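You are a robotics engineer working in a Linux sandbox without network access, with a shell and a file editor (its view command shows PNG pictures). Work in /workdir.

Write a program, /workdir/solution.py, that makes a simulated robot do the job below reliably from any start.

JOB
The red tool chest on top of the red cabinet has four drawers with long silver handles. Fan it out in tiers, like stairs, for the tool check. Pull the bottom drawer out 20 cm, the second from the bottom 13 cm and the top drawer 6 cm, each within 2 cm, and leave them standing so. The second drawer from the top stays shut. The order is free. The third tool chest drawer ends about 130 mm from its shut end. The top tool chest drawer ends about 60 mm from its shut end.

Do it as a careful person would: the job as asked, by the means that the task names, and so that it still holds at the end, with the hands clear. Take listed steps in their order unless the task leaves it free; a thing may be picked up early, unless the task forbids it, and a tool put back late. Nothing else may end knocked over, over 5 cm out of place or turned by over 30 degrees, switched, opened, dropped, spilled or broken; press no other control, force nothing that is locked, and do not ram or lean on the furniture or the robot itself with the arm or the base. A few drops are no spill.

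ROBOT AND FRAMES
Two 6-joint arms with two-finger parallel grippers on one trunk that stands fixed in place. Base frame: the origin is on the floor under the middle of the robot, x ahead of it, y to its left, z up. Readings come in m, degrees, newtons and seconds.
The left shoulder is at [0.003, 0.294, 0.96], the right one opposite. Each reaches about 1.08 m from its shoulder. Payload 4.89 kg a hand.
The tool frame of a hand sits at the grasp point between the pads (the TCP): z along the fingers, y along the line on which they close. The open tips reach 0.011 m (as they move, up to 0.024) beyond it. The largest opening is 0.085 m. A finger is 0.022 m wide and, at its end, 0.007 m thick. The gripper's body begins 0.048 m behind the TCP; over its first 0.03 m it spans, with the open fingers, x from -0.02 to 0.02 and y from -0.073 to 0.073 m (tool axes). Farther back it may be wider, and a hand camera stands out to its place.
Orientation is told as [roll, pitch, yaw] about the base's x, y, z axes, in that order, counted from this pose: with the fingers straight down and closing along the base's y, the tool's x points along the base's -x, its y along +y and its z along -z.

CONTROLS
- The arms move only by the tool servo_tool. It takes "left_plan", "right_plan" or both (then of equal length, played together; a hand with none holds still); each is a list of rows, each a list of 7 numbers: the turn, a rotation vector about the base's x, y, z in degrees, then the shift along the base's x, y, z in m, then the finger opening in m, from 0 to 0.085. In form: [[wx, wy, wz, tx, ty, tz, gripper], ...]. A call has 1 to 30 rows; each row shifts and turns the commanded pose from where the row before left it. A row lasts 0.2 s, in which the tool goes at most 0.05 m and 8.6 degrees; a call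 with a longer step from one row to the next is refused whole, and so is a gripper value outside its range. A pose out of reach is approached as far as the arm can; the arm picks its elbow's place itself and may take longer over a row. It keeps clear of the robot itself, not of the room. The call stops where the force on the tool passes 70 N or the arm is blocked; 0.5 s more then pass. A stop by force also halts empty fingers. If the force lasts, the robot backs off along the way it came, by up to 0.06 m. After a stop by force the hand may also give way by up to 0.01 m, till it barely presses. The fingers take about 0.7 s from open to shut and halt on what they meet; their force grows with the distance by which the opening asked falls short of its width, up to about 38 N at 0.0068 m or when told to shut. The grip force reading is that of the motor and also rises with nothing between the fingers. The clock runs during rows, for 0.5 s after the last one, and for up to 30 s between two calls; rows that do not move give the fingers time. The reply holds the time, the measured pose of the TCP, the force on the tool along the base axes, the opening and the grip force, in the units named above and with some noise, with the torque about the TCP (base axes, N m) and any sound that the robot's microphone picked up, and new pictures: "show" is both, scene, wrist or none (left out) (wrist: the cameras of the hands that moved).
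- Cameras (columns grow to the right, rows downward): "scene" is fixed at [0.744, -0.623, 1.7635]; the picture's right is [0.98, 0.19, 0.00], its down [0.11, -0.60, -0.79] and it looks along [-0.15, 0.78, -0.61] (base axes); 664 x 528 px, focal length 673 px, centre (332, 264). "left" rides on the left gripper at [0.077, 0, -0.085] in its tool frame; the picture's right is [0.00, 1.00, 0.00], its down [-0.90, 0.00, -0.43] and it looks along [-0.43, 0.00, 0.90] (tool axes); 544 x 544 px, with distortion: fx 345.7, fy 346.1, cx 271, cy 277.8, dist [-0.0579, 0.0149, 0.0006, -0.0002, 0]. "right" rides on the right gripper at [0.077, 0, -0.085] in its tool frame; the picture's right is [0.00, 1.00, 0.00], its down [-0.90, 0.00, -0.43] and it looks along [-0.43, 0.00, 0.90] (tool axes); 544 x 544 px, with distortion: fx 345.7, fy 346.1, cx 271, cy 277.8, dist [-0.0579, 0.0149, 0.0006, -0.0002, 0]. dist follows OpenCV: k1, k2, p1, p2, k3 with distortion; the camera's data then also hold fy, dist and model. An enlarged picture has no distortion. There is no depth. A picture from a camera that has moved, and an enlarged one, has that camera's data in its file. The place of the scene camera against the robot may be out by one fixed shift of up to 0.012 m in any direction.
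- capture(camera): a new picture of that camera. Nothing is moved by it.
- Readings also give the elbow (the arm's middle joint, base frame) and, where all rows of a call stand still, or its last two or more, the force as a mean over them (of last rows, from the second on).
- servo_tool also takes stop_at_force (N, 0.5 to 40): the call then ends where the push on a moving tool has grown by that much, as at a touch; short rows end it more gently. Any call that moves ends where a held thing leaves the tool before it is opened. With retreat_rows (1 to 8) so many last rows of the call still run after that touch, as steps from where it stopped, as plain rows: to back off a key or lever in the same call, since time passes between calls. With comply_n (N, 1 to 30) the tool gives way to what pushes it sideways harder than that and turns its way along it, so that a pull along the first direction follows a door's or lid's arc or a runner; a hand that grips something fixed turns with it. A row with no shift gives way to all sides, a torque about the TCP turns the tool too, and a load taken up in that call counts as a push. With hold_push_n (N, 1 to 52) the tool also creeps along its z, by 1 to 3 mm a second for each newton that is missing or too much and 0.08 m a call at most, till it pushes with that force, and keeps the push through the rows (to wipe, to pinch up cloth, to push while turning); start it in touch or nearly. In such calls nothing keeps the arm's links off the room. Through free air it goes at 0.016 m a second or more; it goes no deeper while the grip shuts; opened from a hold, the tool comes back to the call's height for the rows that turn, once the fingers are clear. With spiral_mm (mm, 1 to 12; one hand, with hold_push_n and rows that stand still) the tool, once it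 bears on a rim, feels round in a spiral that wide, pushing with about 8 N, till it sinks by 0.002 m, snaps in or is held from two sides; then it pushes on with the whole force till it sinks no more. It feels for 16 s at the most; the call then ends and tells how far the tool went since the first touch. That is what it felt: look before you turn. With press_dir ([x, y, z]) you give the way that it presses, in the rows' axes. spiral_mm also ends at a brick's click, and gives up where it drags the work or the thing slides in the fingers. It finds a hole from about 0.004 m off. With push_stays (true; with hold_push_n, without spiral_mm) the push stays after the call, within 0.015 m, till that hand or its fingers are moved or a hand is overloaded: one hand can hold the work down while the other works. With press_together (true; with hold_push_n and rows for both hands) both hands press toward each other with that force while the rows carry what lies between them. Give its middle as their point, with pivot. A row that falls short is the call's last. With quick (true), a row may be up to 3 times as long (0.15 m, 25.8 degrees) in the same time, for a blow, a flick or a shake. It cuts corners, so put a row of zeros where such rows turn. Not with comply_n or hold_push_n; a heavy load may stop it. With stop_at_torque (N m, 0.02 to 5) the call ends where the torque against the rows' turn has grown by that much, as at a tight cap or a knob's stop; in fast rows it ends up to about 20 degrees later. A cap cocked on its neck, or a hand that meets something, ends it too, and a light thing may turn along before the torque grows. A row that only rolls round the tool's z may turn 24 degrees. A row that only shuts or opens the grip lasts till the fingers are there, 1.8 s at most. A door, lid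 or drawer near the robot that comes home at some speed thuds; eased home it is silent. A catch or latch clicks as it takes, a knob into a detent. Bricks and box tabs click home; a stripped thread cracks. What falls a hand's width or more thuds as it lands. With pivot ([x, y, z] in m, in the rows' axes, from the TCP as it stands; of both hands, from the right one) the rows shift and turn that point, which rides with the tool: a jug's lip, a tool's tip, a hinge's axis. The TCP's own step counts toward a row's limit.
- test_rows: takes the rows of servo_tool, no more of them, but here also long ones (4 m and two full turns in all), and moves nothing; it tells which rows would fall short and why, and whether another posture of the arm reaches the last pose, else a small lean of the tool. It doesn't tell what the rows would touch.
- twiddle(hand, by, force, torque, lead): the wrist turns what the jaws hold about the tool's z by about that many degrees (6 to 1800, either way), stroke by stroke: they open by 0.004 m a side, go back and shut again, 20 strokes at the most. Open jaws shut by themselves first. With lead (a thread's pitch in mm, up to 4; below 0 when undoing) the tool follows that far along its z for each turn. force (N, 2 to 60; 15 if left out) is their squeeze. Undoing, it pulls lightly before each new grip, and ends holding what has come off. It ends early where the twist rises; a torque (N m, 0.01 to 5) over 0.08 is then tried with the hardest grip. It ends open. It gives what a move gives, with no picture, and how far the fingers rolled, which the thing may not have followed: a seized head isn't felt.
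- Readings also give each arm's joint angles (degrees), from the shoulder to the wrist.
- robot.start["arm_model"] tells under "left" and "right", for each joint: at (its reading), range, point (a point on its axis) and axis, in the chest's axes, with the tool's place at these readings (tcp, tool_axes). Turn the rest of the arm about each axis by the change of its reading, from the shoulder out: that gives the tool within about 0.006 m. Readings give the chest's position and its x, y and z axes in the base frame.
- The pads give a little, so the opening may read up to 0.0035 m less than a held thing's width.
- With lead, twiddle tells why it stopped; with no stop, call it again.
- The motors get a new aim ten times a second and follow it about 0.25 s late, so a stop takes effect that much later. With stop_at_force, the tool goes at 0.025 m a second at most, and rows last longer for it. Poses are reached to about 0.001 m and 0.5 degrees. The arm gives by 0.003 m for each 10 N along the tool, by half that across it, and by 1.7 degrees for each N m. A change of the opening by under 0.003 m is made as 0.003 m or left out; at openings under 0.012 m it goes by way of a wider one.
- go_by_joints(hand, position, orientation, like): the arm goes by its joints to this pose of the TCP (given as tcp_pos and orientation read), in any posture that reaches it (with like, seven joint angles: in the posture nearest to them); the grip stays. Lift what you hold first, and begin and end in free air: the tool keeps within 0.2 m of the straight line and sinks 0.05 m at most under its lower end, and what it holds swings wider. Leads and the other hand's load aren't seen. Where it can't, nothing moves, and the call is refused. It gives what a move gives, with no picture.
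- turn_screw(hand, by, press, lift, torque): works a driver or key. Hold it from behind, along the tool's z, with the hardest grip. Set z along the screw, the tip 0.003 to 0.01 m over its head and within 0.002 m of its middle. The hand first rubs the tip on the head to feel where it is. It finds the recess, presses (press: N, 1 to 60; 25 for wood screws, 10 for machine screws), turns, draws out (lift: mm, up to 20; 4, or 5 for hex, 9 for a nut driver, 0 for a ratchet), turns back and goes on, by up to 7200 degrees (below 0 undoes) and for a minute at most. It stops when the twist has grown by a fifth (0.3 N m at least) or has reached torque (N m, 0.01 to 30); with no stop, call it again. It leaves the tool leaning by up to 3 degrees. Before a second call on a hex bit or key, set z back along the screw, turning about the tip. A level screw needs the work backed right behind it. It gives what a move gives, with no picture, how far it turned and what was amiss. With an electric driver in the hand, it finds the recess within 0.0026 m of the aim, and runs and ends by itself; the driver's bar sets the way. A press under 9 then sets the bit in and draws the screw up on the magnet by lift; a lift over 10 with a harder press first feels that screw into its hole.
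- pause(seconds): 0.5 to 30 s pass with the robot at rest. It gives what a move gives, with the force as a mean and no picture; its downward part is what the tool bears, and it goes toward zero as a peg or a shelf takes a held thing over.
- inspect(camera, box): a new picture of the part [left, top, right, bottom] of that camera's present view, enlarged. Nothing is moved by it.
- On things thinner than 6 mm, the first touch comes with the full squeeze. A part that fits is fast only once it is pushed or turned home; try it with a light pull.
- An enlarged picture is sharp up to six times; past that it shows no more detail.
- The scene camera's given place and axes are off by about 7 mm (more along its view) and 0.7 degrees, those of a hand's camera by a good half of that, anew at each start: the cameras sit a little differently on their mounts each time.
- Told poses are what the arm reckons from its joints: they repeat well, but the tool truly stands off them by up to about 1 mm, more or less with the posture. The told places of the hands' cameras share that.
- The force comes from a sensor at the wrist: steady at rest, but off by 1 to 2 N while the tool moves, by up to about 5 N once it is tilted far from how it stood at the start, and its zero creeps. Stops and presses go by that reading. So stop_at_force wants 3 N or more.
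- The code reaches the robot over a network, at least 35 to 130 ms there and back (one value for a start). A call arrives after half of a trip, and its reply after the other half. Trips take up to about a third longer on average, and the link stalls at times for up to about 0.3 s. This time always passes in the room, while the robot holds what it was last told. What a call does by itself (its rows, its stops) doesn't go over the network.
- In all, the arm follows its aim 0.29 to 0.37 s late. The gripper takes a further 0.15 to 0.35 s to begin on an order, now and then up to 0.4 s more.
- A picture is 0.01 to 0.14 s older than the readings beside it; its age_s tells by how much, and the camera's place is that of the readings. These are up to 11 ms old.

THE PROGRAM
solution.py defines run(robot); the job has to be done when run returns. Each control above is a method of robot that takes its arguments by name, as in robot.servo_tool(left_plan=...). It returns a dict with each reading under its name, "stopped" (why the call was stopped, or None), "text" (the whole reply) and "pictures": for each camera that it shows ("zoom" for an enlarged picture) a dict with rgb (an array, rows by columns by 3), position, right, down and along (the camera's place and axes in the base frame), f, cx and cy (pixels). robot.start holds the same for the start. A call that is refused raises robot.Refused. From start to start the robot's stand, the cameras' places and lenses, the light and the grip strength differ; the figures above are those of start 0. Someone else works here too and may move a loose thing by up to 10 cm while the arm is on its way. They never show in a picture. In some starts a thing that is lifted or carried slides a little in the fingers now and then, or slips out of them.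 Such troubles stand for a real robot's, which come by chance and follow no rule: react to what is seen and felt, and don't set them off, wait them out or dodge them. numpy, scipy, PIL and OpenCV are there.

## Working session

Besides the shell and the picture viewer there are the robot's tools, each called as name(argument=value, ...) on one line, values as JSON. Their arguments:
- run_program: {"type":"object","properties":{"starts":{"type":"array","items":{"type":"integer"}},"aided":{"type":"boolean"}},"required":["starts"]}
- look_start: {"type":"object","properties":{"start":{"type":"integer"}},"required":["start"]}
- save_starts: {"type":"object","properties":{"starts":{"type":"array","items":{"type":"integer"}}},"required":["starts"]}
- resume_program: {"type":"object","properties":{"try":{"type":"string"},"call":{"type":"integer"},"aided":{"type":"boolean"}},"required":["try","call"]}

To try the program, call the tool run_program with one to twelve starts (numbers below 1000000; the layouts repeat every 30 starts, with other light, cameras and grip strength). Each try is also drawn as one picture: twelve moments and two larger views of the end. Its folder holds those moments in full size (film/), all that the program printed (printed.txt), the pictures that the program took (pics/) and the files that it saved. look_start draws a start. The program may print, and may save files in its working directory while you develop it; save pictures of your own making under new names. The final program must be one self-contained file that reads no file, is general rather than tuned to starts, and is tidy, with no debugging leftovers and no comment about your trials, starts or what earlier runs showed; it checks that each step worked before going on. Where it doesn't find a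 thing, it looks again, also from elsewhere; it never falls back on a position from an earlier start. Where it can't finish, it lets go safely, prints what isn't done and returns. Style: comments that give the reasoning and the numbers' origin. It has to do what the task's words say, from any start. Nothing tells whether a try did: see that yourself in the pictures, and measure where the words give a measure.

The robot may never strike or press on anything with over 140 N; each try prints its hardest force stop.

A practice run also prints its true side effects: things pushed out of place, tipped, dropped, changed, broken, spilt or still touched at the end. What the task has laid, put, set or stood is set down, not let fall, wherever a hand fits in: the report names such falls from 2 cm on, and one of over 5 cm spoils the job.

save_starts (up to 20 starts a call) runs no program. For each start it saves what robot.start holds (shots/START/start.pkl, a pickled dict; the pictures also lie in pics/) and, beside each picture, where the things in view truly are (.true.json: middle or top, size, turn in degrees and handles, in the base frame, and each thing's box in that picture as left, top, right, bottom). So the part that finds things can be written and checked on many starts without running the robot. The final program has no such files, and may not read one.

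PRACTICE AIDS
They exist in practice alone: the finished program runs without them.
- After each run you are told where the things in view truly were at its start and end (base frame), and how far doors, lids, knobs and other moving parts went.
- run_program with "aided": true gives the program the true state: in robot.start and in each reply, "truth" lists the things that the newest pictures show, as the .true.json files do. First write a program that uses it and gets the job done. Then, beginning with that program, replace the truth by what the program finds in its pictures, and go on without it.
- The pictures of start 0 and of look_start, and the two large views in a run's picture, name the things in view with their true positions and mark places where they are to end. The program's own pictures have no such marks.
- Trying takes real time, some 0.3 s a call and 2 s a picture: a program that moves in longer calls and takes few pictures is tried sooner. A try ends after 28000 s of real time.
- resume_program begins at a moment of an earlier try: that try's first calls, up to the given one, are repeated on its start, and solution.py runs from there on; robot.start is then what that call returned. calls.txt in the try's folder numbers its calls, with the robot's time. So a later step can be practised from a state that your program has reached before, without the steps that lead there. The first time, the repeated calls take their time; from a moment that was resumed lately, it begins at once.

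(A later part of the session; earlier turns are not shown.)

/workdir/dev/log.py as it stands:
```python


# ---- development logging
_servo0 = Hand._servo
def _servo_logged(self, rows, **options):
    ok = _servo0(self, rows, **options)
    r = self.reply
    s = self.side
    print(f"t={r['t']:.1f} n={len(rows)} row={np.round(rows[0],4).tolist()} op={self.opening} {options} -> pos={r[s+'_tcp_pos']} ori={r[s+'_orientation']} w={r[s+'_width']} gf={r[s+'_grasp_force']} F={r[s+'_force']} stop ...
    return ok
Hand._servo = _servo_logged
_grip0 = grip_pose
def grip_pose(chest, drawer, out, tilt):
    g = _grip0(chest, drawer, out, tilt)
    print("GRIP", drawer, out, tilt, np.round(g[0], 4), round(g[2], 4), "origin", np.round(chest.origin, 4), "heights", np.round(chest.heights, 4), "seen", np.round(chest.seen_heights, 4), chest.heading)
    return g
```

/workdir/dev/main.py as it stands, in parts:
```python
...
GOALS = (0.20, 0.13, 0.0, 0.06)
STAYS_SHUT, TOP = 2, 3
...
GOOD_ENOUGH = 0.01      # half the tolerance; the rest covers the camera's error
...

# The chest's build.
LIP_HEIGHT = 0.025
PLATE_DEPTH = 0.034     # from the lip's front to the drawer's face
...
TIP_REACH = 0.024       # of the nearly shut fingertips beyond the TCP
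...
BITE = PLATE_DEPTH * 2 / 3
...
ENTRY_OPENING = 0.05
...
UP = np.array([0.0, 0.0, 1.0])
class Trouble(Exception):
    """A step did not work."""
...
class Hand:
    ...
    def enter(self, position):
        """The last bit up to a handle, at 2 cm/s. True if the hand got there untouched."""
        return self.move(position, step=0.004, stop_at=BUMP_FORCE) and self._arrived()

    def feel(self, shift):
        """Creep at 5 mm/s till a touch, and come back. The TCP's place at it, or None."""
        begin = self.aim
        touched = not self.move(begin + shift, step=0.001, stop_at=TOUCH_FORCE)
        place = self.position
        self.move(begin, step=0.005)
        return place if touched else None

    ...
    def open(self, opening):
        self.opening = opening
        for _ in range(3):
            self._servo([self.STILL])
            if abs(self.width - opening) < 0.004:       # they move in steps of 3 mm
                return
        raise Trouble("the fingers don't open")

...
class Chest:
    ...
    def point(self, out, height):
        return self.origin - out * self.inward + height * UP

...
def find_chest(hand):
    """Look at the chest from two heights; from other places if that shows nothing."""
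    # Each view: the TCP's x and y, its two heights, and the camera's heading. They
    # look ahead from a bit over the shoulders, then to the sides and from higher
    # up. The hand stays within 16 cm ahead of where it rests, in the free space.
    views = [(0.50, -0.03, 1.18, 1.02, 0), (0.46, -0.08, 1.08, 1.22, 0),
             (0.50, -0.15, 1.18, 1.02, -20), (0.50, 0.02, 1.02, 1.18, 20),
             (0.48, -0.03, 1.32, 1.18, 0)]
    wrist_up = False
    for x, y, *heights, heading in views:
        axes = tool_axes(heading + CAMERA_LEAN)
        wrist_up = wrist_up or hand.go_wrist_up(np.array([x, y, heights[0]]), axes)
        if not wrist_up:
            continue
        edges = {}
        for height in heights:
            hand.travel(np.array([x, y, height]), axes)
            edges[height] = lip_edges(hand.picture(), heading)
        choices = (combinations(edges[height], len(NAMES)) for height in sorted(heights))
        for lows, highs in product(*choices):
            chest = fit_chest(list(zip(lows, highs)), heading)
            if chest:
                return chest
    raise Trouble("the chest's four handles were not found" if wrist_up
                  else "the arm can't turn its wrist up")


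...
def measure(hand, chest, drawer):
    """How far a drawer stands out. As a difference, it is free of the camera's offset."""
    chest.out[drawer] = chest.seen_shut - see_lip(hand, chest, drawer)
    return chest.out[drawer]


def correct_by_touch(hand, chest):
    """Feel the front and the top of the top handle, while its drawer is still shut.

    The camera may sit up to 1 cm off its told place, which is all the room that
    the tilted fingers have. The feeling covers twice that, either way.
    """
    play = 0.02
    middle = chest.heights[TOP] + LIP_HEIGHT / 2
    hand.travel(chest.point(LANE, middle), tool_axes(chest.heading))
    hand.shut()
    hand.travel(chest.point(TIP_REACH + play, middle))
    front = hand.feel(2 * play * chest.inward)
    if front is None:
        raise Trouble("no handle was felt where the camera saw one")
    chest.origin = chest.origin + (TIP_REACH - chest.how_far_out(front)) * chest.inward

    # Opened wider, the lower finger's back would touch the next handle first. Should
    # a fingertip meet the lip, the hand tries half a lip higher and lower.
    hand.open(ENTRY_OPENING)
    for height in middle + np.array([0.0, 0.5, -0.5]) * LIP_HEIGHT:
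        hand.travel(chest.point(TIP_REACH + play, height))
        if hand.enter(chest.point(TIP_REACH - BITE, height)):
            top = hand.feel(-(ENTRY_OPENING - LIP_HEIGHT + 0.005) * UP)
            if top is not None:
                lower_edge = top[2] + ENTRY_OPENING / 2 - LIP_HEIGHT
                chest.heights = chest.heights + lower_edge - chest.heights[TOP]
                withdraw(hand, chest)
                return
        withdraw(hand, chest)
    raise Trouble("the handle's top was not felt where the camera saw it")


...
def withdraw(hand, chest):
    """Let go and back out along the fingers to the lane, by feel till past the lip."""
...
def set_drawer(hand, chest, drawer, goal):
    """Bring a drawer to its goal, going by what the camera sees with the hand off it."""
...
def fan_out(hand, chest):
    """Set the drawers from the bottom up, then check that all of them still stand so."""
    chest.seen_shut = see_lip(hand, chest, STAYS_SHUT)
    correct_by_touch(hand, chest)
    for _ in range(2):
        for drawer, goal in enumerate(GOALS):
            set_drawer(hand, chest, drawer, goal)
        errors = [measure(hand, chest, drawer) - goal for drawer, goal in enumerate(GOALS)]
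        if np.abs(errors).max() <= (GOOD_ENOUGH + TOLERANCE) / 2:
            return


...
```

View /workdir/runs/010_start102/film.png

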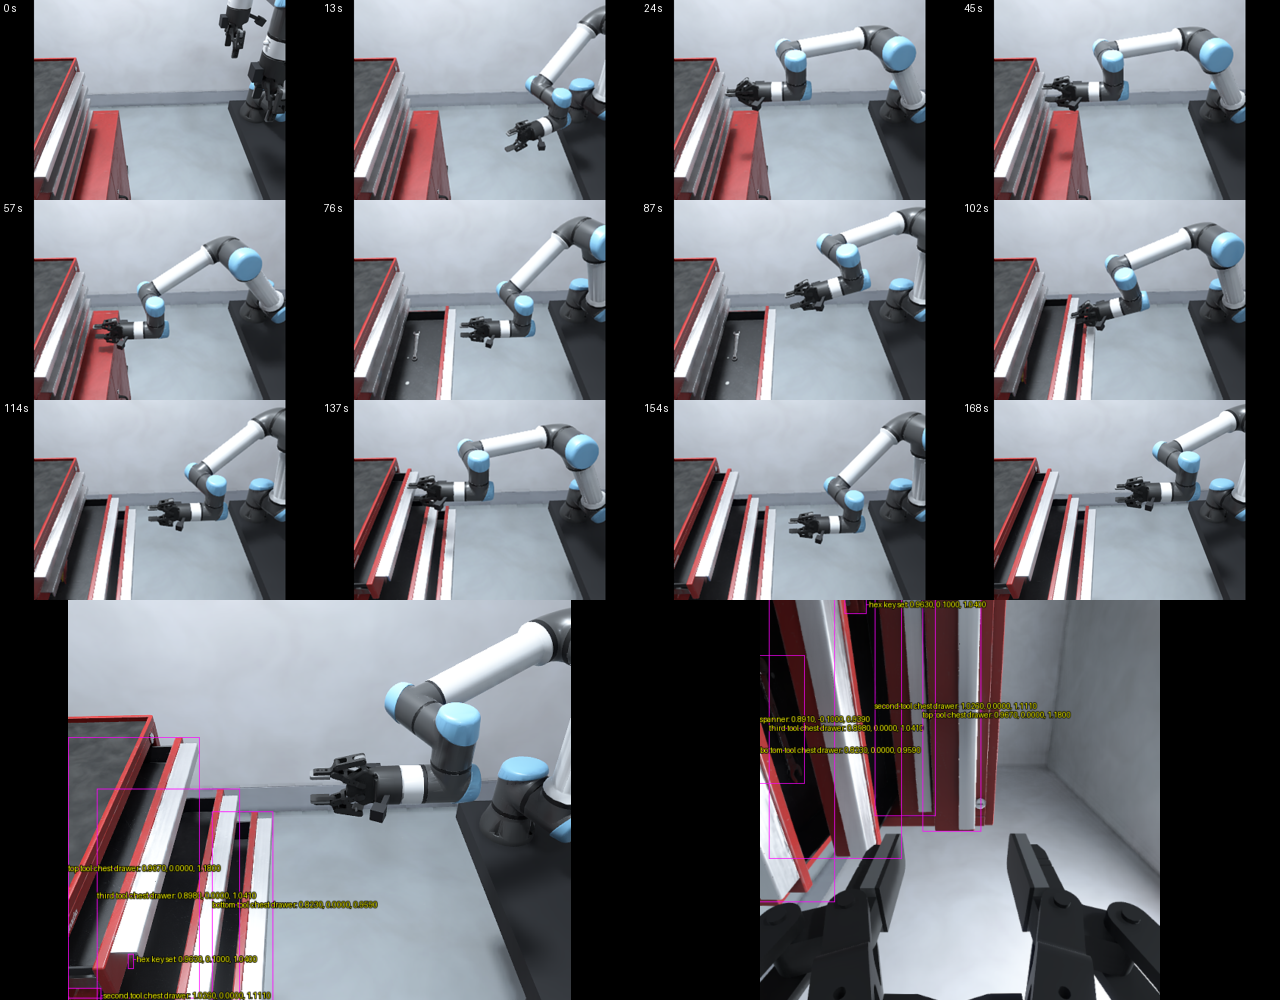

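```bash
cd /workdir && cat > dev/e5.py <<'EOF'


# ---- development harness: forced faults
_run0, _slide0, _fit0, _edges0 = run, slide, fit_chest, lip_edges
def run(robot):
    global slide, fit_chest, lip_edges
    x = [t for t in robot.start["truth"] if "bottom" in t["name"]]
    print(x)
    seen = set()
    wrong = {0: 0.09, 1: 0.06, 3: 0.025} if MODE == "short" else {0: 0.214, 1: 0.175, 3: 0.11}
    def slide(hand, chest, drawer, goal):
        if drawer not in seen and drawer in wrong:
            seen.add(drawer)
            goal = wrong[drawer]
        print("SLIDE", drawer, round(chest.out[drawer], 4), "->", goal)
        _slide0(hand, chest, drawer, goal)
    _run0(robot)
MODE = "short"
EOF
cat dev/main.py dev/log.py dev/e5.py > solution.py
```

```text
(no output)
```

run_program(starts=[102,100], aided=true)

```text
start 102: the program ran to its end; ended at 231 s after 135 calls; force stops 0; side effects: none; picture: runs/011_start102/film.png
truly, at the start (base frame, m): bottom tool chest drawer middle [1.022, 0.0, 0.959], slid to 0.0 (shut 0.0, open 0.215); third tool chest drawer middle [1.026, 0.0, 1.041], slid to 0.0 (shut 0.0, open 0.215); top tool chest drawer middle [1.026, 0.0, 1.18], slid to 0.0 (shut 0.0, open 0.215)
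truly, at the end (base frame, m): bottom tool chest drawer middle [0.823, 0.0, 0.959], slid to 0.1989 (shut 0.0, open 0.215); third tool chest drawer middle [0.9, 0.0, 1.041], slid to 0.1255 (shut 0.0, open 0.215); top tool chest drawer middle [0.969, 0.0, 1.18], slid to 0.057 (shut 0.0, open 0.215); spanner middle [0.891, -0.1, 0.939], turned -84.0 degrees; second tool chest drawer middle [1.026, 0.0, 1.111], slid to 0.0 (shut 0.0, open 0.215); hex key set middle [0.965, 0.1, 1.04], turned -78.0 degrees
truly, parts that move: bottom tool chest drawer slides from 0 (shut) to 215 (open) mm: 0 at the start, 0 to 198.9 on the way, 198.9 at the end; third tool chest drawer slides from 0 (shut) to 215 (open) mm: 0 at the start, 0 to 125.5 on the way, 125.5 at the end; top tool chest drawer slides from 0 (shut) to 215 (open) mm: 0 at the start, 0 to 57 on the way, 57 at the end; second tool chest drawer slides from 0 (shut) to 215 (open) mm: 0 at the start, 0 to 0 on the way, 0 at the end
 'wrist'} -> pos=[0.637, -0.1251, 1.0116] ori=[90.3, 0.0, -90.1] w=0.0505 gf=0.1 F=[2.4, 0.4, 0.2] stop=None
t=216.4 n=1 row=[0.0, 0.0, 0.0, 0.0, 0.0, 0.0095] op=0.05 {} -> pos=[0.6368, -0.1249, 1.0206] ori=[90.2, 0.0, -90.1] w=0.0505 gf=0.0 F=[2.4, -0.1, 0.3] stop=None
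t=217.6 n=2 row=[0.0, 0.0, 0.0, 0.0, 0.0, 0.0] op=0.05 {'show': 'wrist'} -> pos=[0.6368, -0.1249, 1.0206] ori=[90.3, 0.0, -90.1] w=0.0505 gf=0.1 F=[2.6, -0.1, 0.3] stop=None
t=219.0 n=3 row=[0.0, 0.0, 0.0, 0.0, 0.0, 0.02] op=0.05 {} -> pos=[0.6371, -0.1247, 1.0809] ori=[90.2, 0.0, -90.1] w=0.0505 gf=0.1 F=[2.6, -0.3, 0.2] stop=None
t=220.2 n=2 row=[0.0, 0.0, 0.0, 0.0, 0.0, 0.0] op=0.05 {'show': 'wrist'} -> pos=[0.6371, -0.1247, 1.0807] ori=[90.3, 0.0, -90.1] w=0.0505 gf=0.0 F=[2.7, -0.1, 0.4] stop=None
t=221.2 n=1 row=[0.0, 0.0, 0.0, 0.0, 0.0, 0.0097] op=0.05 {} -> pos=[0.6369, -0.1248, 1.0904] ori=[90.2, 0.0, -90.1] w=0.0505 gf=0.2 F=[2.7, -0.3, -0.2] stop=None
t=222.3 n=2 row=[0.0, 0.0, 0.0, 0.0, 0.0, 0.0] op=0.05 {'show': 'wrist'} -> pos=[0.637, -0.1248, 1.0906] ori=[90.3, 0.0, -90.1] w=0.0505 gf=0.0 F=[2.8, -0.5, -0.3] stop=None
t=223.7 n=3 row=[0.0, 0.0, 0.0, 0.0, 0.0, 0.02] op=0.05 {} -> pos=[0.6369, -0.1248, 1.1504] ori=[90.2, 0.0, -90.1] w=0.0505 gf=0.0 F=[1.9, 0.1, -0.2] stop=None
t=224.9 n=2 row=[0.0, 0.0, 0.0, 0.0, 0.0, 0.0] op=0.05 {'show': 'wrist'} -> pos=[0.637, -0.1247, 1.1505] ori=[90.3, 0.0, -90.1] w=0.0505 gf=0.2 F=[1.9, 0.0, 0.0] stop=None
t=225.9 n=1 row=[0.0, 0.0, 0.0, 0.0, 0.0, 0.0097] op=0.05 {} -> pos=[0.6373, -0.1248, 1.1599] ori=[90.2, 0.0, -90.1] w=0.0505 gf=0.0 F=[2.6, 0.3, 0.1] stop=None
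t=227.0 n=2 row=[0.0, 0.0, 0.0, 0.0, 0.0, 0.0] op=0.05 {'show': 'wrist'} -> pos=[0.6372, -0.1248, 1.1599] ori=[90.3, 0.0, -90.1] w=0.0505 gf=0.0 F=[2.3, 0.3, 0.2] stop=None
t=228.4 n=3 row=[0.0, 0.0, 0.0, 0.0, 0.0, 0.02] op=0.05 {} -> pos=[0.6369, -0.1247, 1.2203] ori=[90.2, 0.0, -90.1] w=0.0505 gf=0.1 F=[2.0, 0.4, 0.0] stop=None
t=229.6 n=2 row=[0.0, 0.0, 0.0, 0.0, 0.0, 0.0] op=0.05 {'show': 'wrist'} -> pos=[0.6369, -0.1247, 1.2203] ori=[90.3, 0.0, -90.1] w=0.0505 gf=0.2 F=[2.3, 0.4, -0.3] stop=None
t=230.8 n=2 row=[0.0, 0.0, 0.0, -0.015, -0.0, -0.014] op=0.05 {} -> pos=[0.6068, -0.1247, 1.1925] ori=[90.3, 0.0, -90.1] w=0.0505 gf=0.2 F=[2.9, 0.0, 0.6] stop=None
done: bottom drawer last seen 19.8 cm out, wanted 20 cm.
done: third drawer last seen 12.6 cm out, wanted 13 cm.
done: second drawer last seen 0.1 cm out, wanted 0 cm.
done: top drawer last seen 5.7 cm out, wanted 6 cm.

start 100: the program ran to its end; ended at 220 s after 133 calls; force stops 0; side effects: none; picture: runs/011_start100/film.png
truly, at the start (base frame, m): bottom tool chest drawer middle [0.922, 0.0, 0.959], slid to 0.0 (shut 0.0, open 0.215); third tool chest drawer middle [0.926, 0.0, 1.041], slid to 0.0 (shut 0.0, open 0.215); top tool chest drawer middle [0.926, 0.0, 1.18], slid to 0.0 (shut 0.0, open 0.215)
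truly, at the end (base frame, m): bottom tool chest drawer middle [0.719, 0.0, 0.959], slid to 0.2029 (shut 0.0, open 0.215); third tool chest drawer middle [0.795, 0.0, 1.041], slid to 0.1305 (shut 0.0, open 0.215); top tool chest drawer middle [0.865, 0.0, 1.18], slid to 0.0607 (shut 0.0, open 0.215); spanner middle [0.787, -0.1, 0.939], turned -84.0 degrees; second tool chest drawer middle [0.926, 0.0, 1.111], slid to 0.0 (shut 0.0, open 0.215); hex key set middle [0.859, 0.1, 1.04], turned -78.0 degrees
truly, parts that move: bottom tool chest drawer slides from 0 (shut) to 215 (open) mm: 0 at the start, 0 to 202.9 on the way, 202.9 at the end; third tool chest drawer slides from 0 (shut) to 215 (open) mm: 0 at the start, 0 to 130.5 on the way, 130.5 at the end; top tool chest drawer slides from 0 (shut) to 215 (open) mm: 0 at the start, 0 to 60.7 on the way, 60.7 at the end; second tool chest drawer slides from 0 (shut) to 215 (open) mm: 0 at the start, 0 to 0 on the way, 0 at the end
os=[0.5366, -0.1256, 1.0166] ori=[90.1, -0.1, -90.1] w=0.0505 gf=0.2 F=[0.0, 1.6, 1.3] stop=None
t=206.8 n=1 row=[0.0, 0.0, 0.0, 0.0, 0.0, 0.0096] op=0.05 {} -> pos=[0.5368, -0.1256, 1.0259] ori=[90.1, -0.1, -90.1] w=0.0505 gf=0.0 F=[-0.4, 1.4, 0.9] stop=None
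t=207.9 n=2 row=[0.0, 0.0, 0.0, 0.0, 0.0, 0.0] op=0.05 {'show': 'wrist'} -> pos=[0.5368, -0.1257, 1.0258] ori=[90.1, -0.1, -90.1] w=0.0505 gf=0.2 F=[-0.3, 1.5, 0.7] stop=None
t=209.2 n=3 row=[0.0, 0.0, 0.0, 0.0, 0.0, 0.02] op=0.05 {} -> pos=[0.5362, -0.1255, 1.0857] ori=[90.0, -0.1, -90.1] w=0.0505 gf=0.2 F=[-0.3, 1.3, 1.2] stop=None
t=210.3 n=2 row=[0.0, 0.0, 0.0, 0.0, 0.0, 0.0] op=0.05 {'show': 'wrist'} -> pos=[0.5363, -0.1254, 1.0856] ori=[90.1, -0.1, -90.1] w=0.0505 gf=0.0 F=[-0.3, 1.2, 1.1] stop=None
t=211.3 n=1 row=[0.0, 0.0, 0.0, 0.0, 0.0, 0.0096] op=0.05 {} -> pos=[0.5363, -0.1256, 1.0962] ori=[90.1, -0.1, -90.1] w=0.0505 gf=0.1 F=[-0.2, 1.5, 0.9] stop=None
t=212.4 n=2 row=[0.0, 0.0, 0.0, 0.0, 0.0, 0.0] op=0.05 {'show': 'wrist'} -> pos=[0.5363, -0.1256, 1.0959] ori=[90.1, -0.1, -90.1] w=0.0505 gf=0.0 F=[-0.3, 1.8, 1.0] stop=None
t=213.7 n=3 row=[0.0, 0.0, 0.0, 0.0, 0.0, 0.02] op=0.05 {} -> pos=[0.5362, -0.1254, 1.156] ori=[90.0, -0.1, -90.1] w=0.0505 gf=0.1 F=[-0.2, 1.7, 1.0] stop=None
t=214.8 n=2 row=[0.0, 0.0, 0.0, 0.0, 0.0, 0.0] op=0.05 {'show': 'wrist'} -> pos=[0.5362, -0.1254, 1.1557] ori=[90.1, -0.1, -90.1] w=0.0505 gf=0.0 F=[-0.1, 1.5, 0.7] stop=None
t=215.8 n=1 row=[0.0, 0.0, 0.0, 0.0, 0.0, 0.0094] op=0.05 {} -> pos=[0.5363, -0.1255, 1.1649] ori=[90.1, -0.1, -90.1] w=0.0505 gf=0.1 F=[-0.2, 1.7, 1.0] stop=None
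t=216.8 n=2 row=[0.0, 0.0, 0.0, 0.0, 0.0, 0.0] op=0.05 {'show': 'wrist'} -> pos=[0.5363, -0.1255, 1.1648] ori=[90.1, -0.1, -90.1] w=0.0505 gf=0.1 F=[-0.2, 1.6, 1.0] stop=None
t=218.2 n=3 row=[0.0, 0.0, 0.0, 0.0, 0.0, 0.02] op=0.05 {} -> pos=[0.536, -0.1256, 1.2253] ori=[90.0, -0.1, -90.1] w=0.0505 gf=0.1 F=[-0.3, 1.6, 1.3] stop=None
t=219.3 n=2 row=[0.0, 0.0, 0.0, 0.0, 0.0, 0.0] op=0.05 {'show': 'wrist'} -> pos=[0.536, -0.1256, 1.225] ori=[90.1, -0.1, -90.1] w=0.0505 gf=0.1 F=[0.1, 1.6, 1.5] stop=None
t=220.4 n=2 row=[0.0, 0.0, 0.0, -0.015, 0.0, -0.0158] op=0.05 {} -> pos=[0.5069, -0.1253, 1.1937] ori=[90.2, 0.0, -90.1] w=0.0505 gf=0.1 F=[0.2, 1.6, 2.1] stop=None
done: bottom drawer last seen 20.0 cm out, wanted 20 cm.
done: third drawer last seen 12.8 cm out, wanted 13 cm.
done: second drawer last seen -0.0 cm out, wanted 0 cm.
done: top drawer last seen 5.8 cm out, wanted 6 cm.
```

```bash
cd /workdir && grep -E "SLIDE|op=0.0 \{\}" runs/011_start102/printed.txt | sed 's/0\.0, 0\.0, 0\.0, //' | cut -c1-170; cat > dev/e6.py <<'EOF'


# ---- development harness: forced faults
_run0, _slide0, _fit0, _edges0, _set0 = run, slide, fit_chest, lip_edges, set_drawer
def run(robot):
    global slide, fit_chest, lip_edges, fan_out
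    seen = set()
    wrong = {0: 0.214, 1: 0.175, 3: 0.11}
    def slide(hand, chest, drawer, goal):
        if drawer not in seen and drawer in wrong:
            seen.add(drawer)
            goal = wrong[drawer]
        print("SLIDE", drawer, round(chest.out[drawer], 4), "->", goal)
        _slide0(hand, chest, drawer, goal)
    fan0 = fan_out
    def fan_out(hand, chest):
        fan0(hand, chest)
        print("PHASE 2", chest.out)
        _slide0(hand, chest, 3, 0.0)
        measure(hand, chest, 3)
        _slide0(hand, chest, 2, 0.04)
        _slide0(hand, chest, 0, 0.10)
        for d in range(4):
            measure(hand, chest, d)
        print("PHASE 3", chest.out)
        for drawer, goal in enumerate(GOALS):
            set_drawer(hand, chest, drawer, goal)
    _run0(robot)
EOF
cat dev/main.py dev/log.py dev/e6.py > solution.py
```

```text
t=21.3 n=1 row=[0.0, 0.0, 0.0] op=0.0 {} -> pos=[0.6301, -0.1242, 1.2033] ori=[90.0, 0.1, -89.8] w=0.0 gf=26.5 F=[2.0, 0.3, -0.5] stop=None
t=23.6 n=8 row=[0.0294, 0.0, 0.0] op=0.0 {} -> pos=[0.8651, -0.1238, 1.2034] ori=[89.9, 0.1, -89.8] w=0.0 gf=25.4 F=[1.9, 0.3, 0.9] stop=None
t=32.0 n=6 row=[-0.0044, 0.0001, 0.0001] op=0.0 {} -> pos=[0.8655, -0.1238, 1.2041] ori=[90.0, 0.1, -89.8] w=0.0 gf=26.0 F=[2.8, 1.2, 0.3] stop=None
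SLIDE 0 -0.0021 -> 0.09
t=63.1 n=1 row=[0.0, 0.0, 0.0] op=0.0 {} -> pos=[0.914, -0.1242, 0.9974] ori=[90.5, 0.0, -89.8] w=0.0235 gf=36.6 F=[2.2, 0.3, 0.1] stop=None
SLIDE 0 0.0903 -> 0.2
t=86.1 n=1 row=[0.0, 0.0, 0.0] op=0.0 {} -> pos=[0.823, -0.1237, 0.9972] ori=[90.5, 0.0, -89.9] w=0.0235 gf=34.9 F=[1.7, 0.5, 4.0] stop=None
SLIDE 1 0.0001 -> 0.06
t=116.0 n=1 row=[0.0, 0.0, 0.0] op=0.0 {} -> pos=[0.9103, -0.1241, 1.0718] ori=[72.8, 0.0, -89.8] w=0.0285 gf=35.4 F=[1.3, -1.0, 4.0] stop=None
SLIDE 1 0.0611 -> 0.13
t=142.0 n=1 row=[0.0, 0.0, 0.0] op=0.0 {} -> pos=[0.8511, -0.1243, 1.0719] ori=[72.4, 0.0, -90.0] w=0.0285 gf=35.5 F=[2.3, 0.1, 0.6] stop=None
SLIDE 3 0.0024 -> 0.025
t=174.9 n=1 row=[0.0, 0.0, 0.0] op=0.0 {} -> pos=[0.9153, -0.1239, 1.2064] ori=[90.6, 0.0, -90.0] w=0.0235 gf=36.2 F=[1.8, -0.3, 3.5] stop=None
SLIDE 3 0.0258 -> 0.06
t=196.7 n=1 row=[0.0, 0.0, 0.0] op=0.0 {} -> pos=[0.8886, -0.1244, 1.2065] ori=[90.4, 0.0, -90.1] w=0.0235 gf=35.6 F=[2.1, -0.7, 3.6] stop=None
```

run_program(starts=[102,100], aided=true)

```text
start 102: the program ran to its end; ended at 440 s after 253 calls; force stops 0; side effects: none; picture: runs/012_start102/film.png
truly, at the start (base frame, m): bottom tool chest drawer middle [1.022, 0.0, 0.959], slid to 0.0 (shut 0.0, open 0.215); third tool chest drawer middle [1.026, 0.0, 1.041], slid to 0.0 (shut 0.0, open 0.215); top tool chest drawer middle [1.026, 0.0, 1.18], slid to 0.0 (shut 0.0, open 0.215)
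truly, at the end (base frame, m): bottom tool chest drawer middle [0.822, 0.0, 0.959], slid to 0.2003 (shut 0.0, open 0.215); third tool chest drawer middle [0.896, 0.0, 1.041], slid to 0.1295 (shut 0.0, open 0.215); top tool chest drawer middle [0.965, 0.0, 1.18], slid to 0.0605 (shut 0.0, open 0.215); spanner middle [0.89, -0.1, 0.939], turned -84.0 degrees; second tool chest drawer middle [1.025, 0.0, 1.111], slid to 0.0011 (shut 0.0, open 0.215); hex key set middle [0.961, 0.1, 1.04], turned -78.0 degrees
truly, parts that move: bottom tool chest drawer slides from 0 (shut) to 215 (open) mm: 0 at the start, 0 to 214.2 on the way, 200.3 at the end; third tool chest drawer slides from 0 (shut) to 215 (open) mm: 0 at the start, 0 to 174.4 on the way, 129.5 at the end; top tool chest drawer slides from 0 (shut) to 215 (open) mm: 0 at the start, 0 to 110.9 on the way, 60.5 at the end; second tool chest drawer slides from 0 (shut) to 215 (open) mm: 0 at the start, 0 to 37.9 on the way, 1.1 at the end
 -> pos=[0.6365, -0.1255, 1.2054] ori=[89.7, -0.3, -90.0] w=0.05 gf=0.0 F=[2.4, -0.3, 0.4] stop=None
t=418.3 n=8 row=[0.0, 0.0, 0.0, 0.0291, 0.0001, 0.0] op=0.05 {} -> pos=[0.8693, -0.1247, 1.2051] ori=[89.9, 0.2, -89.8] w=0.05 gf=0.1 F=[2.9, -0.3, -0.2] stop=None
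t=421.4 n=12 row=[0.0, 0.0, 0.0, 0.0037, 0.0, 0.0] op=0.05 {'stop_at_force': 8.0} -> pos=[0.914, -0.1242, 1.2057] ori=[89.9, 0.1, -89.9] w=0.05 gf=0.1 F=[2.3, -0.9, 0.0] stop=None
t=423.0 n=1 row=[0.0, 0.0, 0.0, 0.0, 0.0, 0.0] op=0.0 {} -> pos=[0.9142, -0.1244, 1.2065] ori=[90.5, 0.0, -89.8] w=0.0235 gf=36.0 F=[1.0, -0.4, 0.3] stop=None
t=426.3 n=13 row=[0.0, 0.0, 0.0, -0.0047, -0.0001, 0.0] op=0.0 {'stop_at_force': 30.0} -> pos=[0.8536, -0.1243, 1.2065] ori=[90.7, 0.0, -89.8] w=0.0235 gf=35.7 F=[5.3, 4.7, 2.8] stop=None
t=428.1 n=1 row=[0.0, 0.0, 0.0, 0.0, 0.0, 0.0] op=0.05 {} -> pos=[0.8535, -0.1243, 1.2064] ori=[90.8, 0.0, -89.7] w=0.05 gf=0.1 F=[2.2, 0.3, -0.2] stop=None
t=430.4 n=8 row=[0.0, 0.0, 0.0, -0.005, -0.0, 0.0] op=0.05 {'stop_at_force': 8.0} -> pos=[0.8131, -0.1259, 1.205] ori=[90.0, 0.0, -89.7] w=0.05 gf=0.0 F=[2.3, -0.3, 0.9] stop=None
t=432.4 n=6 row=[0.0, 0.0, 0.0, -0.0295, -0.0001, 0.0] op=0.05 {} -> pos=[0.6351, -0.1267, 1.2051] ori=[90.0, 0.0, -89.7] w=0.05 gf=0.1 F=[2.9, 0.0, 0.4] stop=None
t=433.5 n=2 row=[0.0, 0.0, 0.0, -0.0, 0.0006, -0.0227] op=0.05 {} -> pos=[0.6357, -0.1256, 1.16] ori=[90.0, 0.0, -89.8] w=0.05 gf=0.0 F=[2.6, 0.1, 0.6] stop=None
t=434.7 n=2 row=[0.0, 0.0, 0.0, 0.0, 0.0, 0.0] op=0.05 {'show': 'wrist'} -> pos=[0.6358, -0.1256, 1.1601] ori=[90.0, 0.0, -89.7] w=0.05 gf=0.1 F=[2.4, 0.1, 0.5] stop=None
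t=436.1 n=3 row=[0.0, 0.0, 0.0, 0.0, 0.0, 0.02] op=0.05 {} -> pos=[0.6354, -0.126, 1.2199] ori=[89.9, 0.0, -89.7] w=0.05 gf=0.0 F=[2.1, -0.1, -0.3] stop=None
t=437.2 n=2 row=[0.0, 0.0, 0.0, 0.0, 0.0, 0.0] op=0.05 {} -> pos=[0.6354, -0.1259, 1.2199] ori=[90.0, 0.0, -89.7] w=0.05 gf=0.0 F=[2.2, -0.4, -0.4] stop=None
t=438.4 n=2 row=[0.0, 0.0, 0.0, 0.0, 0.0, 0.0] op=0.05 {'show': 'wrist'} -> pos=[0.6354, -0.1259, 1.2199] ori=[89.9, 0.0, -89.7] w=0.05 gf=0.2 F=[2.1, -0.1, -0.5] stop=None
t=439.6 n=2 row=[0.0, 0.0, 0.0, -0.015, -0.0, -0.0139] op=0.05 {} -> pos=[0.6054, -0.1252, 1.1929] ori=[90.0, 0.0, -89.7] w=0.05 gf=0.0 F=[3.1, -0.6, 0.4] stop=None
done: bottom drawer last seen 20.0 cm out, wanted 20 cm.
done: third drawer last seen 12.9 cm out, wanted 13 cm.
done: second drawer last seen 0.1 cm out, wanted 0 cm.
done: top drawer last seen 6.0 cm out, wanted 6 cm.

start 100: the program ran to its end; ended at 415 s after 250 calls; force stops 0; side effects: none; picture: runs/012_start100/film.png
truly, at the start (base frame, m): bottom tool chest drawer middle [0.922, 0.0, 0.959], slid to 0.0 (shut 0.0, open 0.215); third tool chest drawer middle [0.926, 0.0, 1.041], slid to 0.0 (shut 0.0, open 0.215); top tool chest drawer middle [0.926, 0.0, 1.18], slid to 0.0 (shut 0.0, open 0.215)
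truly, at the end (base frame, m): bottom tool chest drawer middle [0.721, 0.0, 0.959], slid to 0.201 (shut 0.0, open 0.215); third tool chest drawer middle [0.795, 0.0, 1.041], slid to 0.1303 (shut 0.0, open 0.215); top tool chest drawer middle [0.867, 0.0, 1.18], slid to 0.0591 (shut 0.0, open 0.215); spanner middle [0.789, -0.1, 0.939], turned -84.0 degrees; second tool chest drawer middle [0.925, 0.0, 1.111], slid to 0.0007 (shut 0.0, open 0.215); hex key set middle [0.86, 0.1, 1.04], turned -78.0 degrees
truly, parts that move: bottom tool chest drawer slides from 0 (shut) to 215 (open) mm: 0 at the start, 0 to 213.7 on the way, 201 at the end; third tool chest drawer slides from 0 (shut) to 215 (open) mm: 0 at the start, 0 to 173.8 on the way, 130.3 at the end; top tool chest drawer slides from 0 (shut) to 215 (open) mm: 0 at the start, 0 to 108.7 on the way, 59.1 at the end; second tool chest drawer slides from 0 (shut) to 215 (open) mm: 0 at the start, 0 to 40 on the way, 0.7 at the end
os=[0.5375, -0.1255, 1.2053] ori=[89.9, 0.0, -90.2] w=0.0505 gf=0.0 F=[-0.5, 1.6, 1.6] stop=None
t=392.4 n=1 row=[0.0, 0.0, 0.0, 0.0, 0.0, 0.0] op=0.05 {} -> pos=[0.5377, -0.1255, 1.2055] ori=[89.9, 0.0, -90.2] w=0.0505 gf=0.1 F=[-0.3, 1.8, 1.8] stop=None
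t=394.6 n=8 row=[0.0, 0.0, 0.0, 0.0291, -0.0, 0.0] op=0.05 {} -> pos=[0.7709, -0.1255, 1.2055] ori=[89.8, 0.0, -90.2] w=0.0505 gf=0.0 F=[-1.1, 1.4, 0.8] stop=None
t=397.7 n=12 row=[0.0, 0.0, 0.0, 0.0037, -0.0, 0.0] op=0.05 {'stop_at_force': 8.0} -> pos=[0.8155, -0.1253, 1.2054] ori=[89.9, 0.0, -90.2] w=0.0505 gf=0.0 F=[-0.8, 1.6, 1.6] stop=None
t=399.8 n=1 row=[0.0, 0.0, 0.0, 0.0, 0.0, 0.0] op=0.0 {} -> pos=[0.8159, -0.1253, 1.2055] ori=[90.6, 0.0, -90.2] w=0.0235 gf=44.5 F=[0.1, 1.4, 2.4] stop=None
t=402.9 n=12 row=[0.0, 0.0, 0.0, -0.0049, 0.0, 0.0001] op=0.0 {'stop_at_force': 30.0} -> pos=[0.7573, -0.1254, 1.2056] ori=[90.8, 0.0, -90.1] w=0.0235 gf=45.4 F=[2.3, 2.1, -0.2] stop=None
t=404.4 n=1 row=[0.0, 0.0, 0.0, 0.0, 0.0, 0.0] op=0.05 {} -> pos=[0.7563, -0.1253, 1.2069] ori=[90.1, 0.0, -90.1] w=0.05 gf=0.0 F=[-0.2, 1.5, 1.4] stop=None
t=406.9 n=9 row=[0.0, 0.0, 0.0, -0.0044, 0.0, 0.0] op=0.05 {'stop_at_force': 8.0} -> pos=[0.7171, -0.1258, 1.2069] ori=[90.1, 0.0, -90.1] w=0.05 gf=0.0 F=[0.2, 1.4, 1.5] stop=None
t=408.8 n=6 row=[0.0, 0.0, 0.0, -0.0298, 0.0, 0.0] op=0.05 {} -> pos=[0.5379, -0.1255, 1.2062] ori=[90.1, -0.1, -90.1] w=0.05 gf=0.0 F=[-0.1, 1.5, 1.3] stop=None
t=409.9 n=2 row=[0.0, 0.0, 0.0, -0.0, -0.0001, -0.0208] op=0.05 {} -> pos=[0.5378, -0.1256, 1.1655] ori=[90.1, 0.0, -90.1] w=0.05 gf=0.1 F=[-0.1, 1.8, 1.7] stop=None
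t=411.0 n=2 row=[0.0, 0.0, 0.0, 0.0, 0.0, 0.0] op=0.05 {'show': 'wrist'} -> pos=[0.5381, -0.1256, 1.1655] ori=[90.0, 0.0, -90.1] w=0.05 gf=0.0 F=[-0.2, 2.0, 1.8] stop=None
t=412.3 n=3 row=[0.0, 0.0, 0.0, 0.0, 0.0, 0.02] op=0.05 {} -> pos=[0.5377, -0.1256, 1.2249] ori=[90.0, 0.0, -90.1] w=0.05 gf=0.0 F=[-0.1, 1.6, 1.1] stop=None
t=413.4 n=2 row=[0.0, 0.0, 0.0, 0.0, 0.0, 0.0] op=0.05 {'show': 'wrist'} -> pos=[0.5377, -0.1255, 1.2246] ori=[90.0, 0.0, -90.1] w=0.05 gf=0.0 F=[-0.2, 1.7, 1.3] stop=None
t=414.5 n=2 row=[0.0, 0.0, 0.0, -0.015, 0.0, -0.0158] op=0.05 {} -> pos=[0.5079, -0.1256, 1.1939] ori=[90.1, 0.0, -90.1] w=0.05 gf=0.1 F=[0.4, 1.6, 1.9] stop=None
done: bottom drawer last seen 19.9 cm out, wanted 20 cm.
done: third drawer last seen 12.8 cm out, wanted 13 cm.
done: second drawer last seen -0.1 cm out, wanted 0 cm.
done: top drawer last seen 5.7 cm out, wanted 6 cm.
```

```bash
cd /workdir && grep -E "SLIDE|PHASE|stopped" runs/012_start102/printed.txt | cut -c1-150; cat > dev/e7.py <<'EOF'


# ---- development harness: forced failed looks
_run0, _fit0, _edges0, _see0 = run, fit_chest, lip_edges, see_lip
def run(robot):
    global fit_chest, lip_edges, see_lip
    state = dict(pics=0, blind=0, n=0)
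    def fit_chest(pairs, heading):
        chest = _fit0(pairs, heading)
        if chest:
            print("FIT after", state["pics"], "pictures", np.round(chest.origin, 4), round(chest.heading, 2), np.round(chest.heights, 4), np.round(chest.out, 4))
        return chest if state["pics"] >= 10 else None
    def lip_edges(picture, heading):
        state["pics"] += 1
        edges = _edges0(picture, heading)
        if state["pics"] <= 10:
            print("edges", len(edges))
        if state["blind"] > 0:
            state["blind"] -= 1
            return []
        return edges
    def see_lip(hand, chest, drawer):
        state["n"] += 1
        state["blind"] = blind = 2 * (state["n"] % 3)
        ahead = _see0(hand, chest, drawer)
        print("SEE", drawer, "blind", blind, round(chest.seen_shut - ahead, 4))
        return ahead
    _run0(robot)
EOF
cat dev/main.py dev/e7.py > solution.py
```

```text
t=30.2 n=30 row=[0.0, 0.0, 0.0, 0.001, 0.0, 0.0] op=0.0 {'stop_at_force': 4.0} -> pos=[0.892, -0.1228, 1.2042] ori=[89.8, -0.2, -90.0] w=0.0 gf=28.9 F
t=41.0 n=30 row=[0.0, 0.0, 0.0, 0.0, 0.0, -0.001] op=0.05 {'stop_at_force': 4.0} -> pos=[0.9153, -0.1235, 1.1934] ori=[89.9, -0.1, -89.9] w=0.0505 gf=
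SLIDE 0 -0.0015 -> 0.214
SLIDE 0 0.2134 -> 0.2
SLIDE 1 -0.0009 -> 0.175
SLIDE 1 0.1724 -> 0.13
SLIDE 3 0.0016 -> 0.11
SLIDE 3 0.1113 -> 0.06
PHASE 2 [2.02793819e-01 1.33944601e-01 1.80566063e-04 5.97242055e-02]
PHASE 3 [ 1.03533329e-01  1.13524575e-01  3.83144577e-02 -4.34395677e-05]
SLIDE 0 0.1032 -> 0.2
SLIDE 1 0.1146 -> 0.13
SLIDE 2 0.0372 -> 0.0
SLIDE 3 0.0001 -> 0.06
```

run_program(starts=[100,101,102], aided=true)

```text
start 100: the program ran to its end; ended at 35 s after 22 calls; force stops 0; side effects: none; picture: runs/013_start100/film.png
truly, at the start (base frame, m): bottom tool chest drawer middle [0.922, 0.0, 0.959], slid to 0.0 (shut 0.0, open 0.215); third tool chest drawer middle [0.926, 0.0, 1.041], slid to 0.0 (shut 0.0, open 0.215); top tool chest drawer middle [0.926, 0.0, 1.18], slid to 0.0 (shut 0.0, open 0.215)
truly, at the end (base frame, m): bottom tool chest drawer middle [0.922, 0.0, 0.959], slid to 0.0 (shut 0.0, open 0.215); third tool chest drawer middle [0.926, 0.0, 1.041], slid to 0.0 (shut 0.0, open 0.215); top tool chest drawer middle [0.926, 0.0, 1.18], slid to 0.0 (shut 0.0, open 0.215)
truly, parts that move: bottom tool chest drawer slides from 0 (shut) to 215 (open) mm: 0 at the start, 0 to 0 on the way, 0 at the end; third tool chest drawer slides from 0 (shut) to 215 (open) mm: 0 at the start, 0 to 0 on the way, 0 at the end; top tool chest drawer slides from 0 (shut) to 215 (open) mm: 0 at the start, 0 to 0 on the way, 0 at the end; second tool chest drawer slides from 0 (shut) to 215 (open) mm: 0 at the start, 0 to 0 on the way, 0 at the end
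edges 4
edges 4
FIT after 2 pictures [ 0.8214 -0.1262  0.    ] 0.12 [0.985  1.0547 1.1244 1.1939] [-0.0012 -0.0005  0.     -0.0007]
edges 4
edges 4
FIT after 4 pictures [ 0.8219 -0.126   0.    ] 0.05 [0.9846 1.0543 1.1242 1.1938] [-0.0009 -0.0013  0.     -0.    ]
edges 4
edges 4
FIT after 6 pictures [ 0.8231 -0.1803  0.    ] 0.03 [0.9836 1.0534 1.1231 1.1929] [ 0.0003  0.0004  0.     -0.0003]
edges 4
edges 4
FIT after 8 pictures [ 0.8213 -0.0021  0.    ] 0.27 [0.9849 1.0549 1.1246 1.1941] [-0.0018 -0.0005  0.     -0.0008]
edges 4
edges 4
Stopped early: the chest's four handles were not found.
NOT DONE: no drawer was pulled.

start 101: the program ran to its end; ended at 36 s after 22 calls; force stops 0; side effects: none; picture: runs/013_start101/film.png
truly, at the start (base frame, m): bottom tool chest drawer middle [0.972, 0.0, 0.959], slid to 0.0 (shut 0.0, open 0.215); third tool chest drawer middle [0.976, 0.0, 1.041], slid to 0.0 (shut 0.0, open 0.215); top tool chest drawer middle [0.976, 0.0, 1.18], slid to 0.0 (shut 0.0, open 0.215)
truly, at the end (base frame, m): bottom tool chest drawer middle [0.972, 0.0, 0.959], slid to 0.0 (shut 0.0, open 0.215); third tool chest drawer middle [0.976, 0.0, 1.041], slid to 0.0 (shut 0.0, open 0.215); top tool chest drawer middle [0.976, 0.0, 1.18], slid to 0.0 (shut 0.0, open 0.215)
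truly, parts that move: bottom tool chest drawer slides from 0 (shut) to 215 (open) mm: 0 at the start, 0 to 0 on the way, 0 at the end; third tool chest drawer slides from 0 (shut) to 215 (open) mm: 0 at the start, 0 to 0 on the way, 0 at the end; top tool chest drawer slides from 0 (shut) to 215 (open) mm: 0 at the start, 0 to 0 on the way, 0 at the end
edges 4
edges 4
FIT after 2 pictures [ 0.8604 -0.1287  0.    ] 0.04 [0.9853 1.0551 1.1249 1.1945] [-0.0014 -0.0012  0.     -0.001 ]
edges 4
edges 4
FIT after 4 pictures [ 0.8617 -0.1286  0.    ] 0.07 [0.985  1.0547 1.1245 1.1944] [-0.0001 -0.0005  0.      0.0005]
edges 4
edges 4
FIT after 6 pictures [ 0.8617 -0.1761  0.    ] 0.12 [0.9839 1.0539 1.1239 1.1939] [-0.0008 -0.0008  0.     -0.0013]
edges 4
edges 4
FIT after 8 pictures [ 0.8619 -0.0362  0.    ] 0.02 [0.9858 1.0557 1.1255 1.1951] [-0.0016 -0.001   0.      0.0006]
edges 4
edges 4
Stopped early: the chest's four handles were not found.
NOT DONE: no drawer was pulled.

start 102: the program ran to its end; ended at 256 s after 159 calls; force stops 0; side effects: none; picture: runs/013_start102/film.png
truly, at the start (base frame, m): bottom tool chest drawer middle [1.022, 0.0, 0.959], slid to 0.0 (shut 0.0, open 0.215); third tool chest drawer middle [1.026, 0.0, 1.041], slid to 0.0 (shut 0.0, open 0.215); top tool chest drawer middle [1.026, 0.0, 1.18], slid to 0.0 (shut 0.0, open 0.215)
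truly, at the end (base frame, m): bottom tool chest drawer middle [0.823, 0.0, 0.959], slid to 0.1994 (shut 0.0, open 0.215); third tool chest drawer middle [0.898, 0.0, 1.041], slid to 0.128 (shut 0.0, open 0.215); top tool chest drawer middle [0.966, 0.0, 1.18], slid to 0.0599 (shut 0.0, open 0.215); spanner middle [0.891, -0.1, 0.939], turned -84.0 degrees; second tool chest drawer middle [1.026, 0.0, 1.111], slid to 0.0 (shut 0.0, open 0.215); hex key set middle [0.962, 0.1, 1.04], turned -78.0 degrees
truly, parts that move: bottom tool chest drawer slides from 0 (shut) to 215 (open) mm: 0 at the start, 0 to 199.4 on the way, 199.4 at the end; third tool chest drawer slides from 0 (shut) to 215 (open) mm: 0 at the start, 0 to 128 on the way, 128 at the end; top tool chest drawer slides from 0 (shut) to 215 (open) mm: 0 at the start, 0 to 59.9 on the way, 59.9 at the end; second tool chest drawer slides from 0 (shut) to 215 (open) mm: 0 at the start, 0 to 0 on the way, 0 at the end
edges 4
edges 4
FIT after 2 pictures [ 0.9088 -0.1235  0.    ] 0.02 [0.9823 1.0517 1.1215 1.1913] [ 0.0001 -0.002   0.     -0.0023]
edges 4
edges 4
FIT after 4 pictures [ 0.9125 -0.1238  0.    ] 0.27 [0.9813 1.0509 1.1209 1.1908] [0.0018 0.0004 0.     0.0002]
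edges 4
edges 4
FIT after 6 pictures [ 0.9117 -0.1692  0.    ] 0.22 [0.9813 1.051  1.1208 1.1906] [ 0.0007  0.0002  0.     -0.0004]
edges 4
edges 4
FIT after 8 pictures [ 0.9096 -0.0462  0.    ] 0.19 [0.9827 1.0524 1.1222 1.1921] [ 0.0001  0.      0.     -0.0003]
edges 5
edges 4
FIT after 10 pictures [ 0.9113 -0.1237  0.    ] 0.18 [0.9819 1.0521 1.1212 1.1913] [0.0015 0.0022 0.     0.0016]
SEE 2 blind 2 0.0039
SEE 0 blind 4 -0.0038
SEE 0 blind 0 0.1944
SEE 1 blind 2 -0.0044
SEE 1 blind 4 0.124
SEE 2 blind 0 -0.0032
SEE 3 blind 2 -0.0012
SEE 3 blind 4 0.0563
SEE 0 blind 0 0.1944
SEE 1 blind 2 0.1237
SEE 2 blind 4 -0.0039
SEE 3 blind 0 0.0548
done: bottom drawer last seen 19.4 cm out, wanted 20 cm.
done: third drawer last seen 12.4 cm out, wanted 13 cm.
done: second drawer last seen -0.4 cm out, wanted 0 cm.
done: top drawer last seen 5.5 cm out, wanted 6 cm.
```

```bash
cd /workdir/dev && python3 - <<'EOF'
s=open('main.py').read()
def rep(a,b):
    global s
    assert s.count(a)==1,(s.count(a),a)
    s=s.replace(a,b)
rep('''    # Each view: the TCP's x and y, its two heights, and the camera's heading. They
    # look ahead from a bit over the shoulders, then to the sides and from higher
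    # up. The hand stays within 16 cm ahead of where it rests, in the free space.
    views = [(0.50, -0.03, 1.18, 1.02, 0), (0.46, -0.08, 1.08, 1.22, 0),
             (0.50, -0.15, 1.18, 1.02, -20), (0.50, 0.02, 1.02, 1.18, 20),
             (0.48, -0.03, 1.32, 1.18, 0)]
''','''    # Each view: the TCP's x and y, its two heights, and the camera's heading. They
    # look ahead from a bit over the shoulders, then from higher up and to the
    # sides. The hand stays within 16 cm ahead of where it rests, in the free space.
    views = [(0.50, -0.03, 1.18, 1.02, 0), (0.46, -0.08, 1.08, 1.22, 0),
             (0.47, 0.00, 1.25, 1.12, 0), (0.50, -0.15, 1.18, 1.02, -20),
             (0.50, 0.02, 1.02, 1.18, 20)]
''')
rep('''    chest.seen_shut = see_lip(hand, chest, STAYS_SHUT)
    correct_by_touch(hand, chest)
''','''    chest.seen_shut = see_lip(hand, chest, STAYS_SHUT)
    if chest.out[TOP] < GOOD_ENOUGH:        # an open drawer would give way to the touch
        correct_by_touch(hand, chest)
''')
rep('''# The chest's build.
''','''# The chest's dimensions, the same for all four drawers.
''')
rep('''    the tilted fingers have. The feeling covers twice that, either way.
''','''    the tilted fingers have. The feeling covers twice that, either way, and leaves
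    the hand in the lane.
''')
rep('''                chest.heights = chest.heights + lower_edge - chest.heights[TOP]
                withdraw(hand, chest)
                return
        withdraw(hand, chest)
    raise Trouble("the handle's top was not felt where the camera saw it")
''','''XX''')
rep('''        if hand.enter(chest.point(TIP_REACH - BITE, height)):
            top = hand.feel(-(ENTRY_OPENING - LIP_HEIGHT + 0.005) * UP)
            if top is not None:
                lower_edge = top[2] + ENTRY_OPENING / 2 - LIP_HEIGHT
XX''','''        entered = hand.enter(chest.point(TIP_REACH - BITE, height))
        top = hand.feel(-ENTRY_OPENING / 2 * UP) if entered else None
        withdraw(hand, chest)
        if top is not None:
            lower_edge = top[2] + ENTRY_OPENING / 2 - LIP_HEIGHT
            chest.heights = chest.heights + lower_edge - chest.heights[TOP]
            return
    raise Trouble("the handle's top was not felt where the camera saw it")
''')
open('main.py','w').write(s)
EOF
sed -n '/^def correct_by_touch/,/^# ---/p' main.py
cd /workdir; cat > dev/e8.py <<'EOF'


# ---- development harness: third survey view, and a wrong height before the touch
_run0, _fit0, _edges0, _touch0 = run, fit_chest, lip_edges, correct_by_touch
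def run(robot):
    global fit_chest, lip_edges, correct_by_touch
    state = dict(pics=0)
    def fit_chest(pairs, heading):
        chest = _fit0(pairs, heading)
        if chest:
            print("FIT after", state["pics"], "pictures", np.round(chest.origin, 4), round(chest.heading, 2), np.round(chest.heights, 4), np.round(chest.out, 4))
        return chest if state["pics"] >= 6 else None
    def lip_edges(picture, heading):
        state["pics"] += 1
        return _edges0(picture, heading)
    def correct_by_touch(hand, chest):
        off = {82: 0.016, 86: -0.016, 87: -0.016}.get(int(round(chest.origin[0] * 100)), 0.010)
        chest.heights = chest.heights + off
        _touch0(hand, chest)
        print("TOUCH with", off, np.round(chest.origin, 4), np.round(chest.heights, 4))
    _run0(robot)
EOF
cat dev/main.py dev/e8.py > solution.py
```

```text
def correct_by_touch(hand, chest):
    """Feel the front and the top of the top handle, while its drawer is still shut.

    The camera may sit up to 1 cm off its told place, which is all the room that
    the tilted fingers have. The feeling covers twice that, either way, and leaves
    the hand in the lane.
    """
    play = 0.02
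    middle = chest.heights[TOP] + LIP_HEIGHT / 2
    hand.travel(chest.point(LANE, middle), tool_axes(chest.heading))
    hand.shut()
    hand.travel(chest.point(TIP_REACH + play, middle))
    front = hand.feel(2 * play * chest.inward)
    if front is None:
        raise Trouble("no handle was felt where the camera saw one")
    chest.origin = chest.origin + (TIP_REACH - chest.how_far_out(front)) * chest.inward

    # Opened wider, the lower finger's back would touch the next handle first. Should
    # a fingertip meet the lip, the hand tries half a lip higher and lower.
    hand.open(ENTRY_OPENING)
    for height in middle + np.array([0.0, 0.5, -0.5]) * LIP_HEIGHT:
        hand.travel(chest.point(TIP_REACH + play, height))
        entered = hand.enter(chest.point(TIP_REACH - BITE, height))
        top = hand.feel(-ENTRY_OPENING / 2 * UP) if entered else None
        withdraw(hand, chest)
        if top is not None:
            lower_edge = top[2] + ENTRY_OPENING / 2 - LIP_HEIGHT
            chest.heights = chest.heights + lower_edge - chest.heights[TOP]
            return
    raise Trouble("the handle's top was not felt where the camera saw it")


# ---------------------------------------------------------------- setting the drawers
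```

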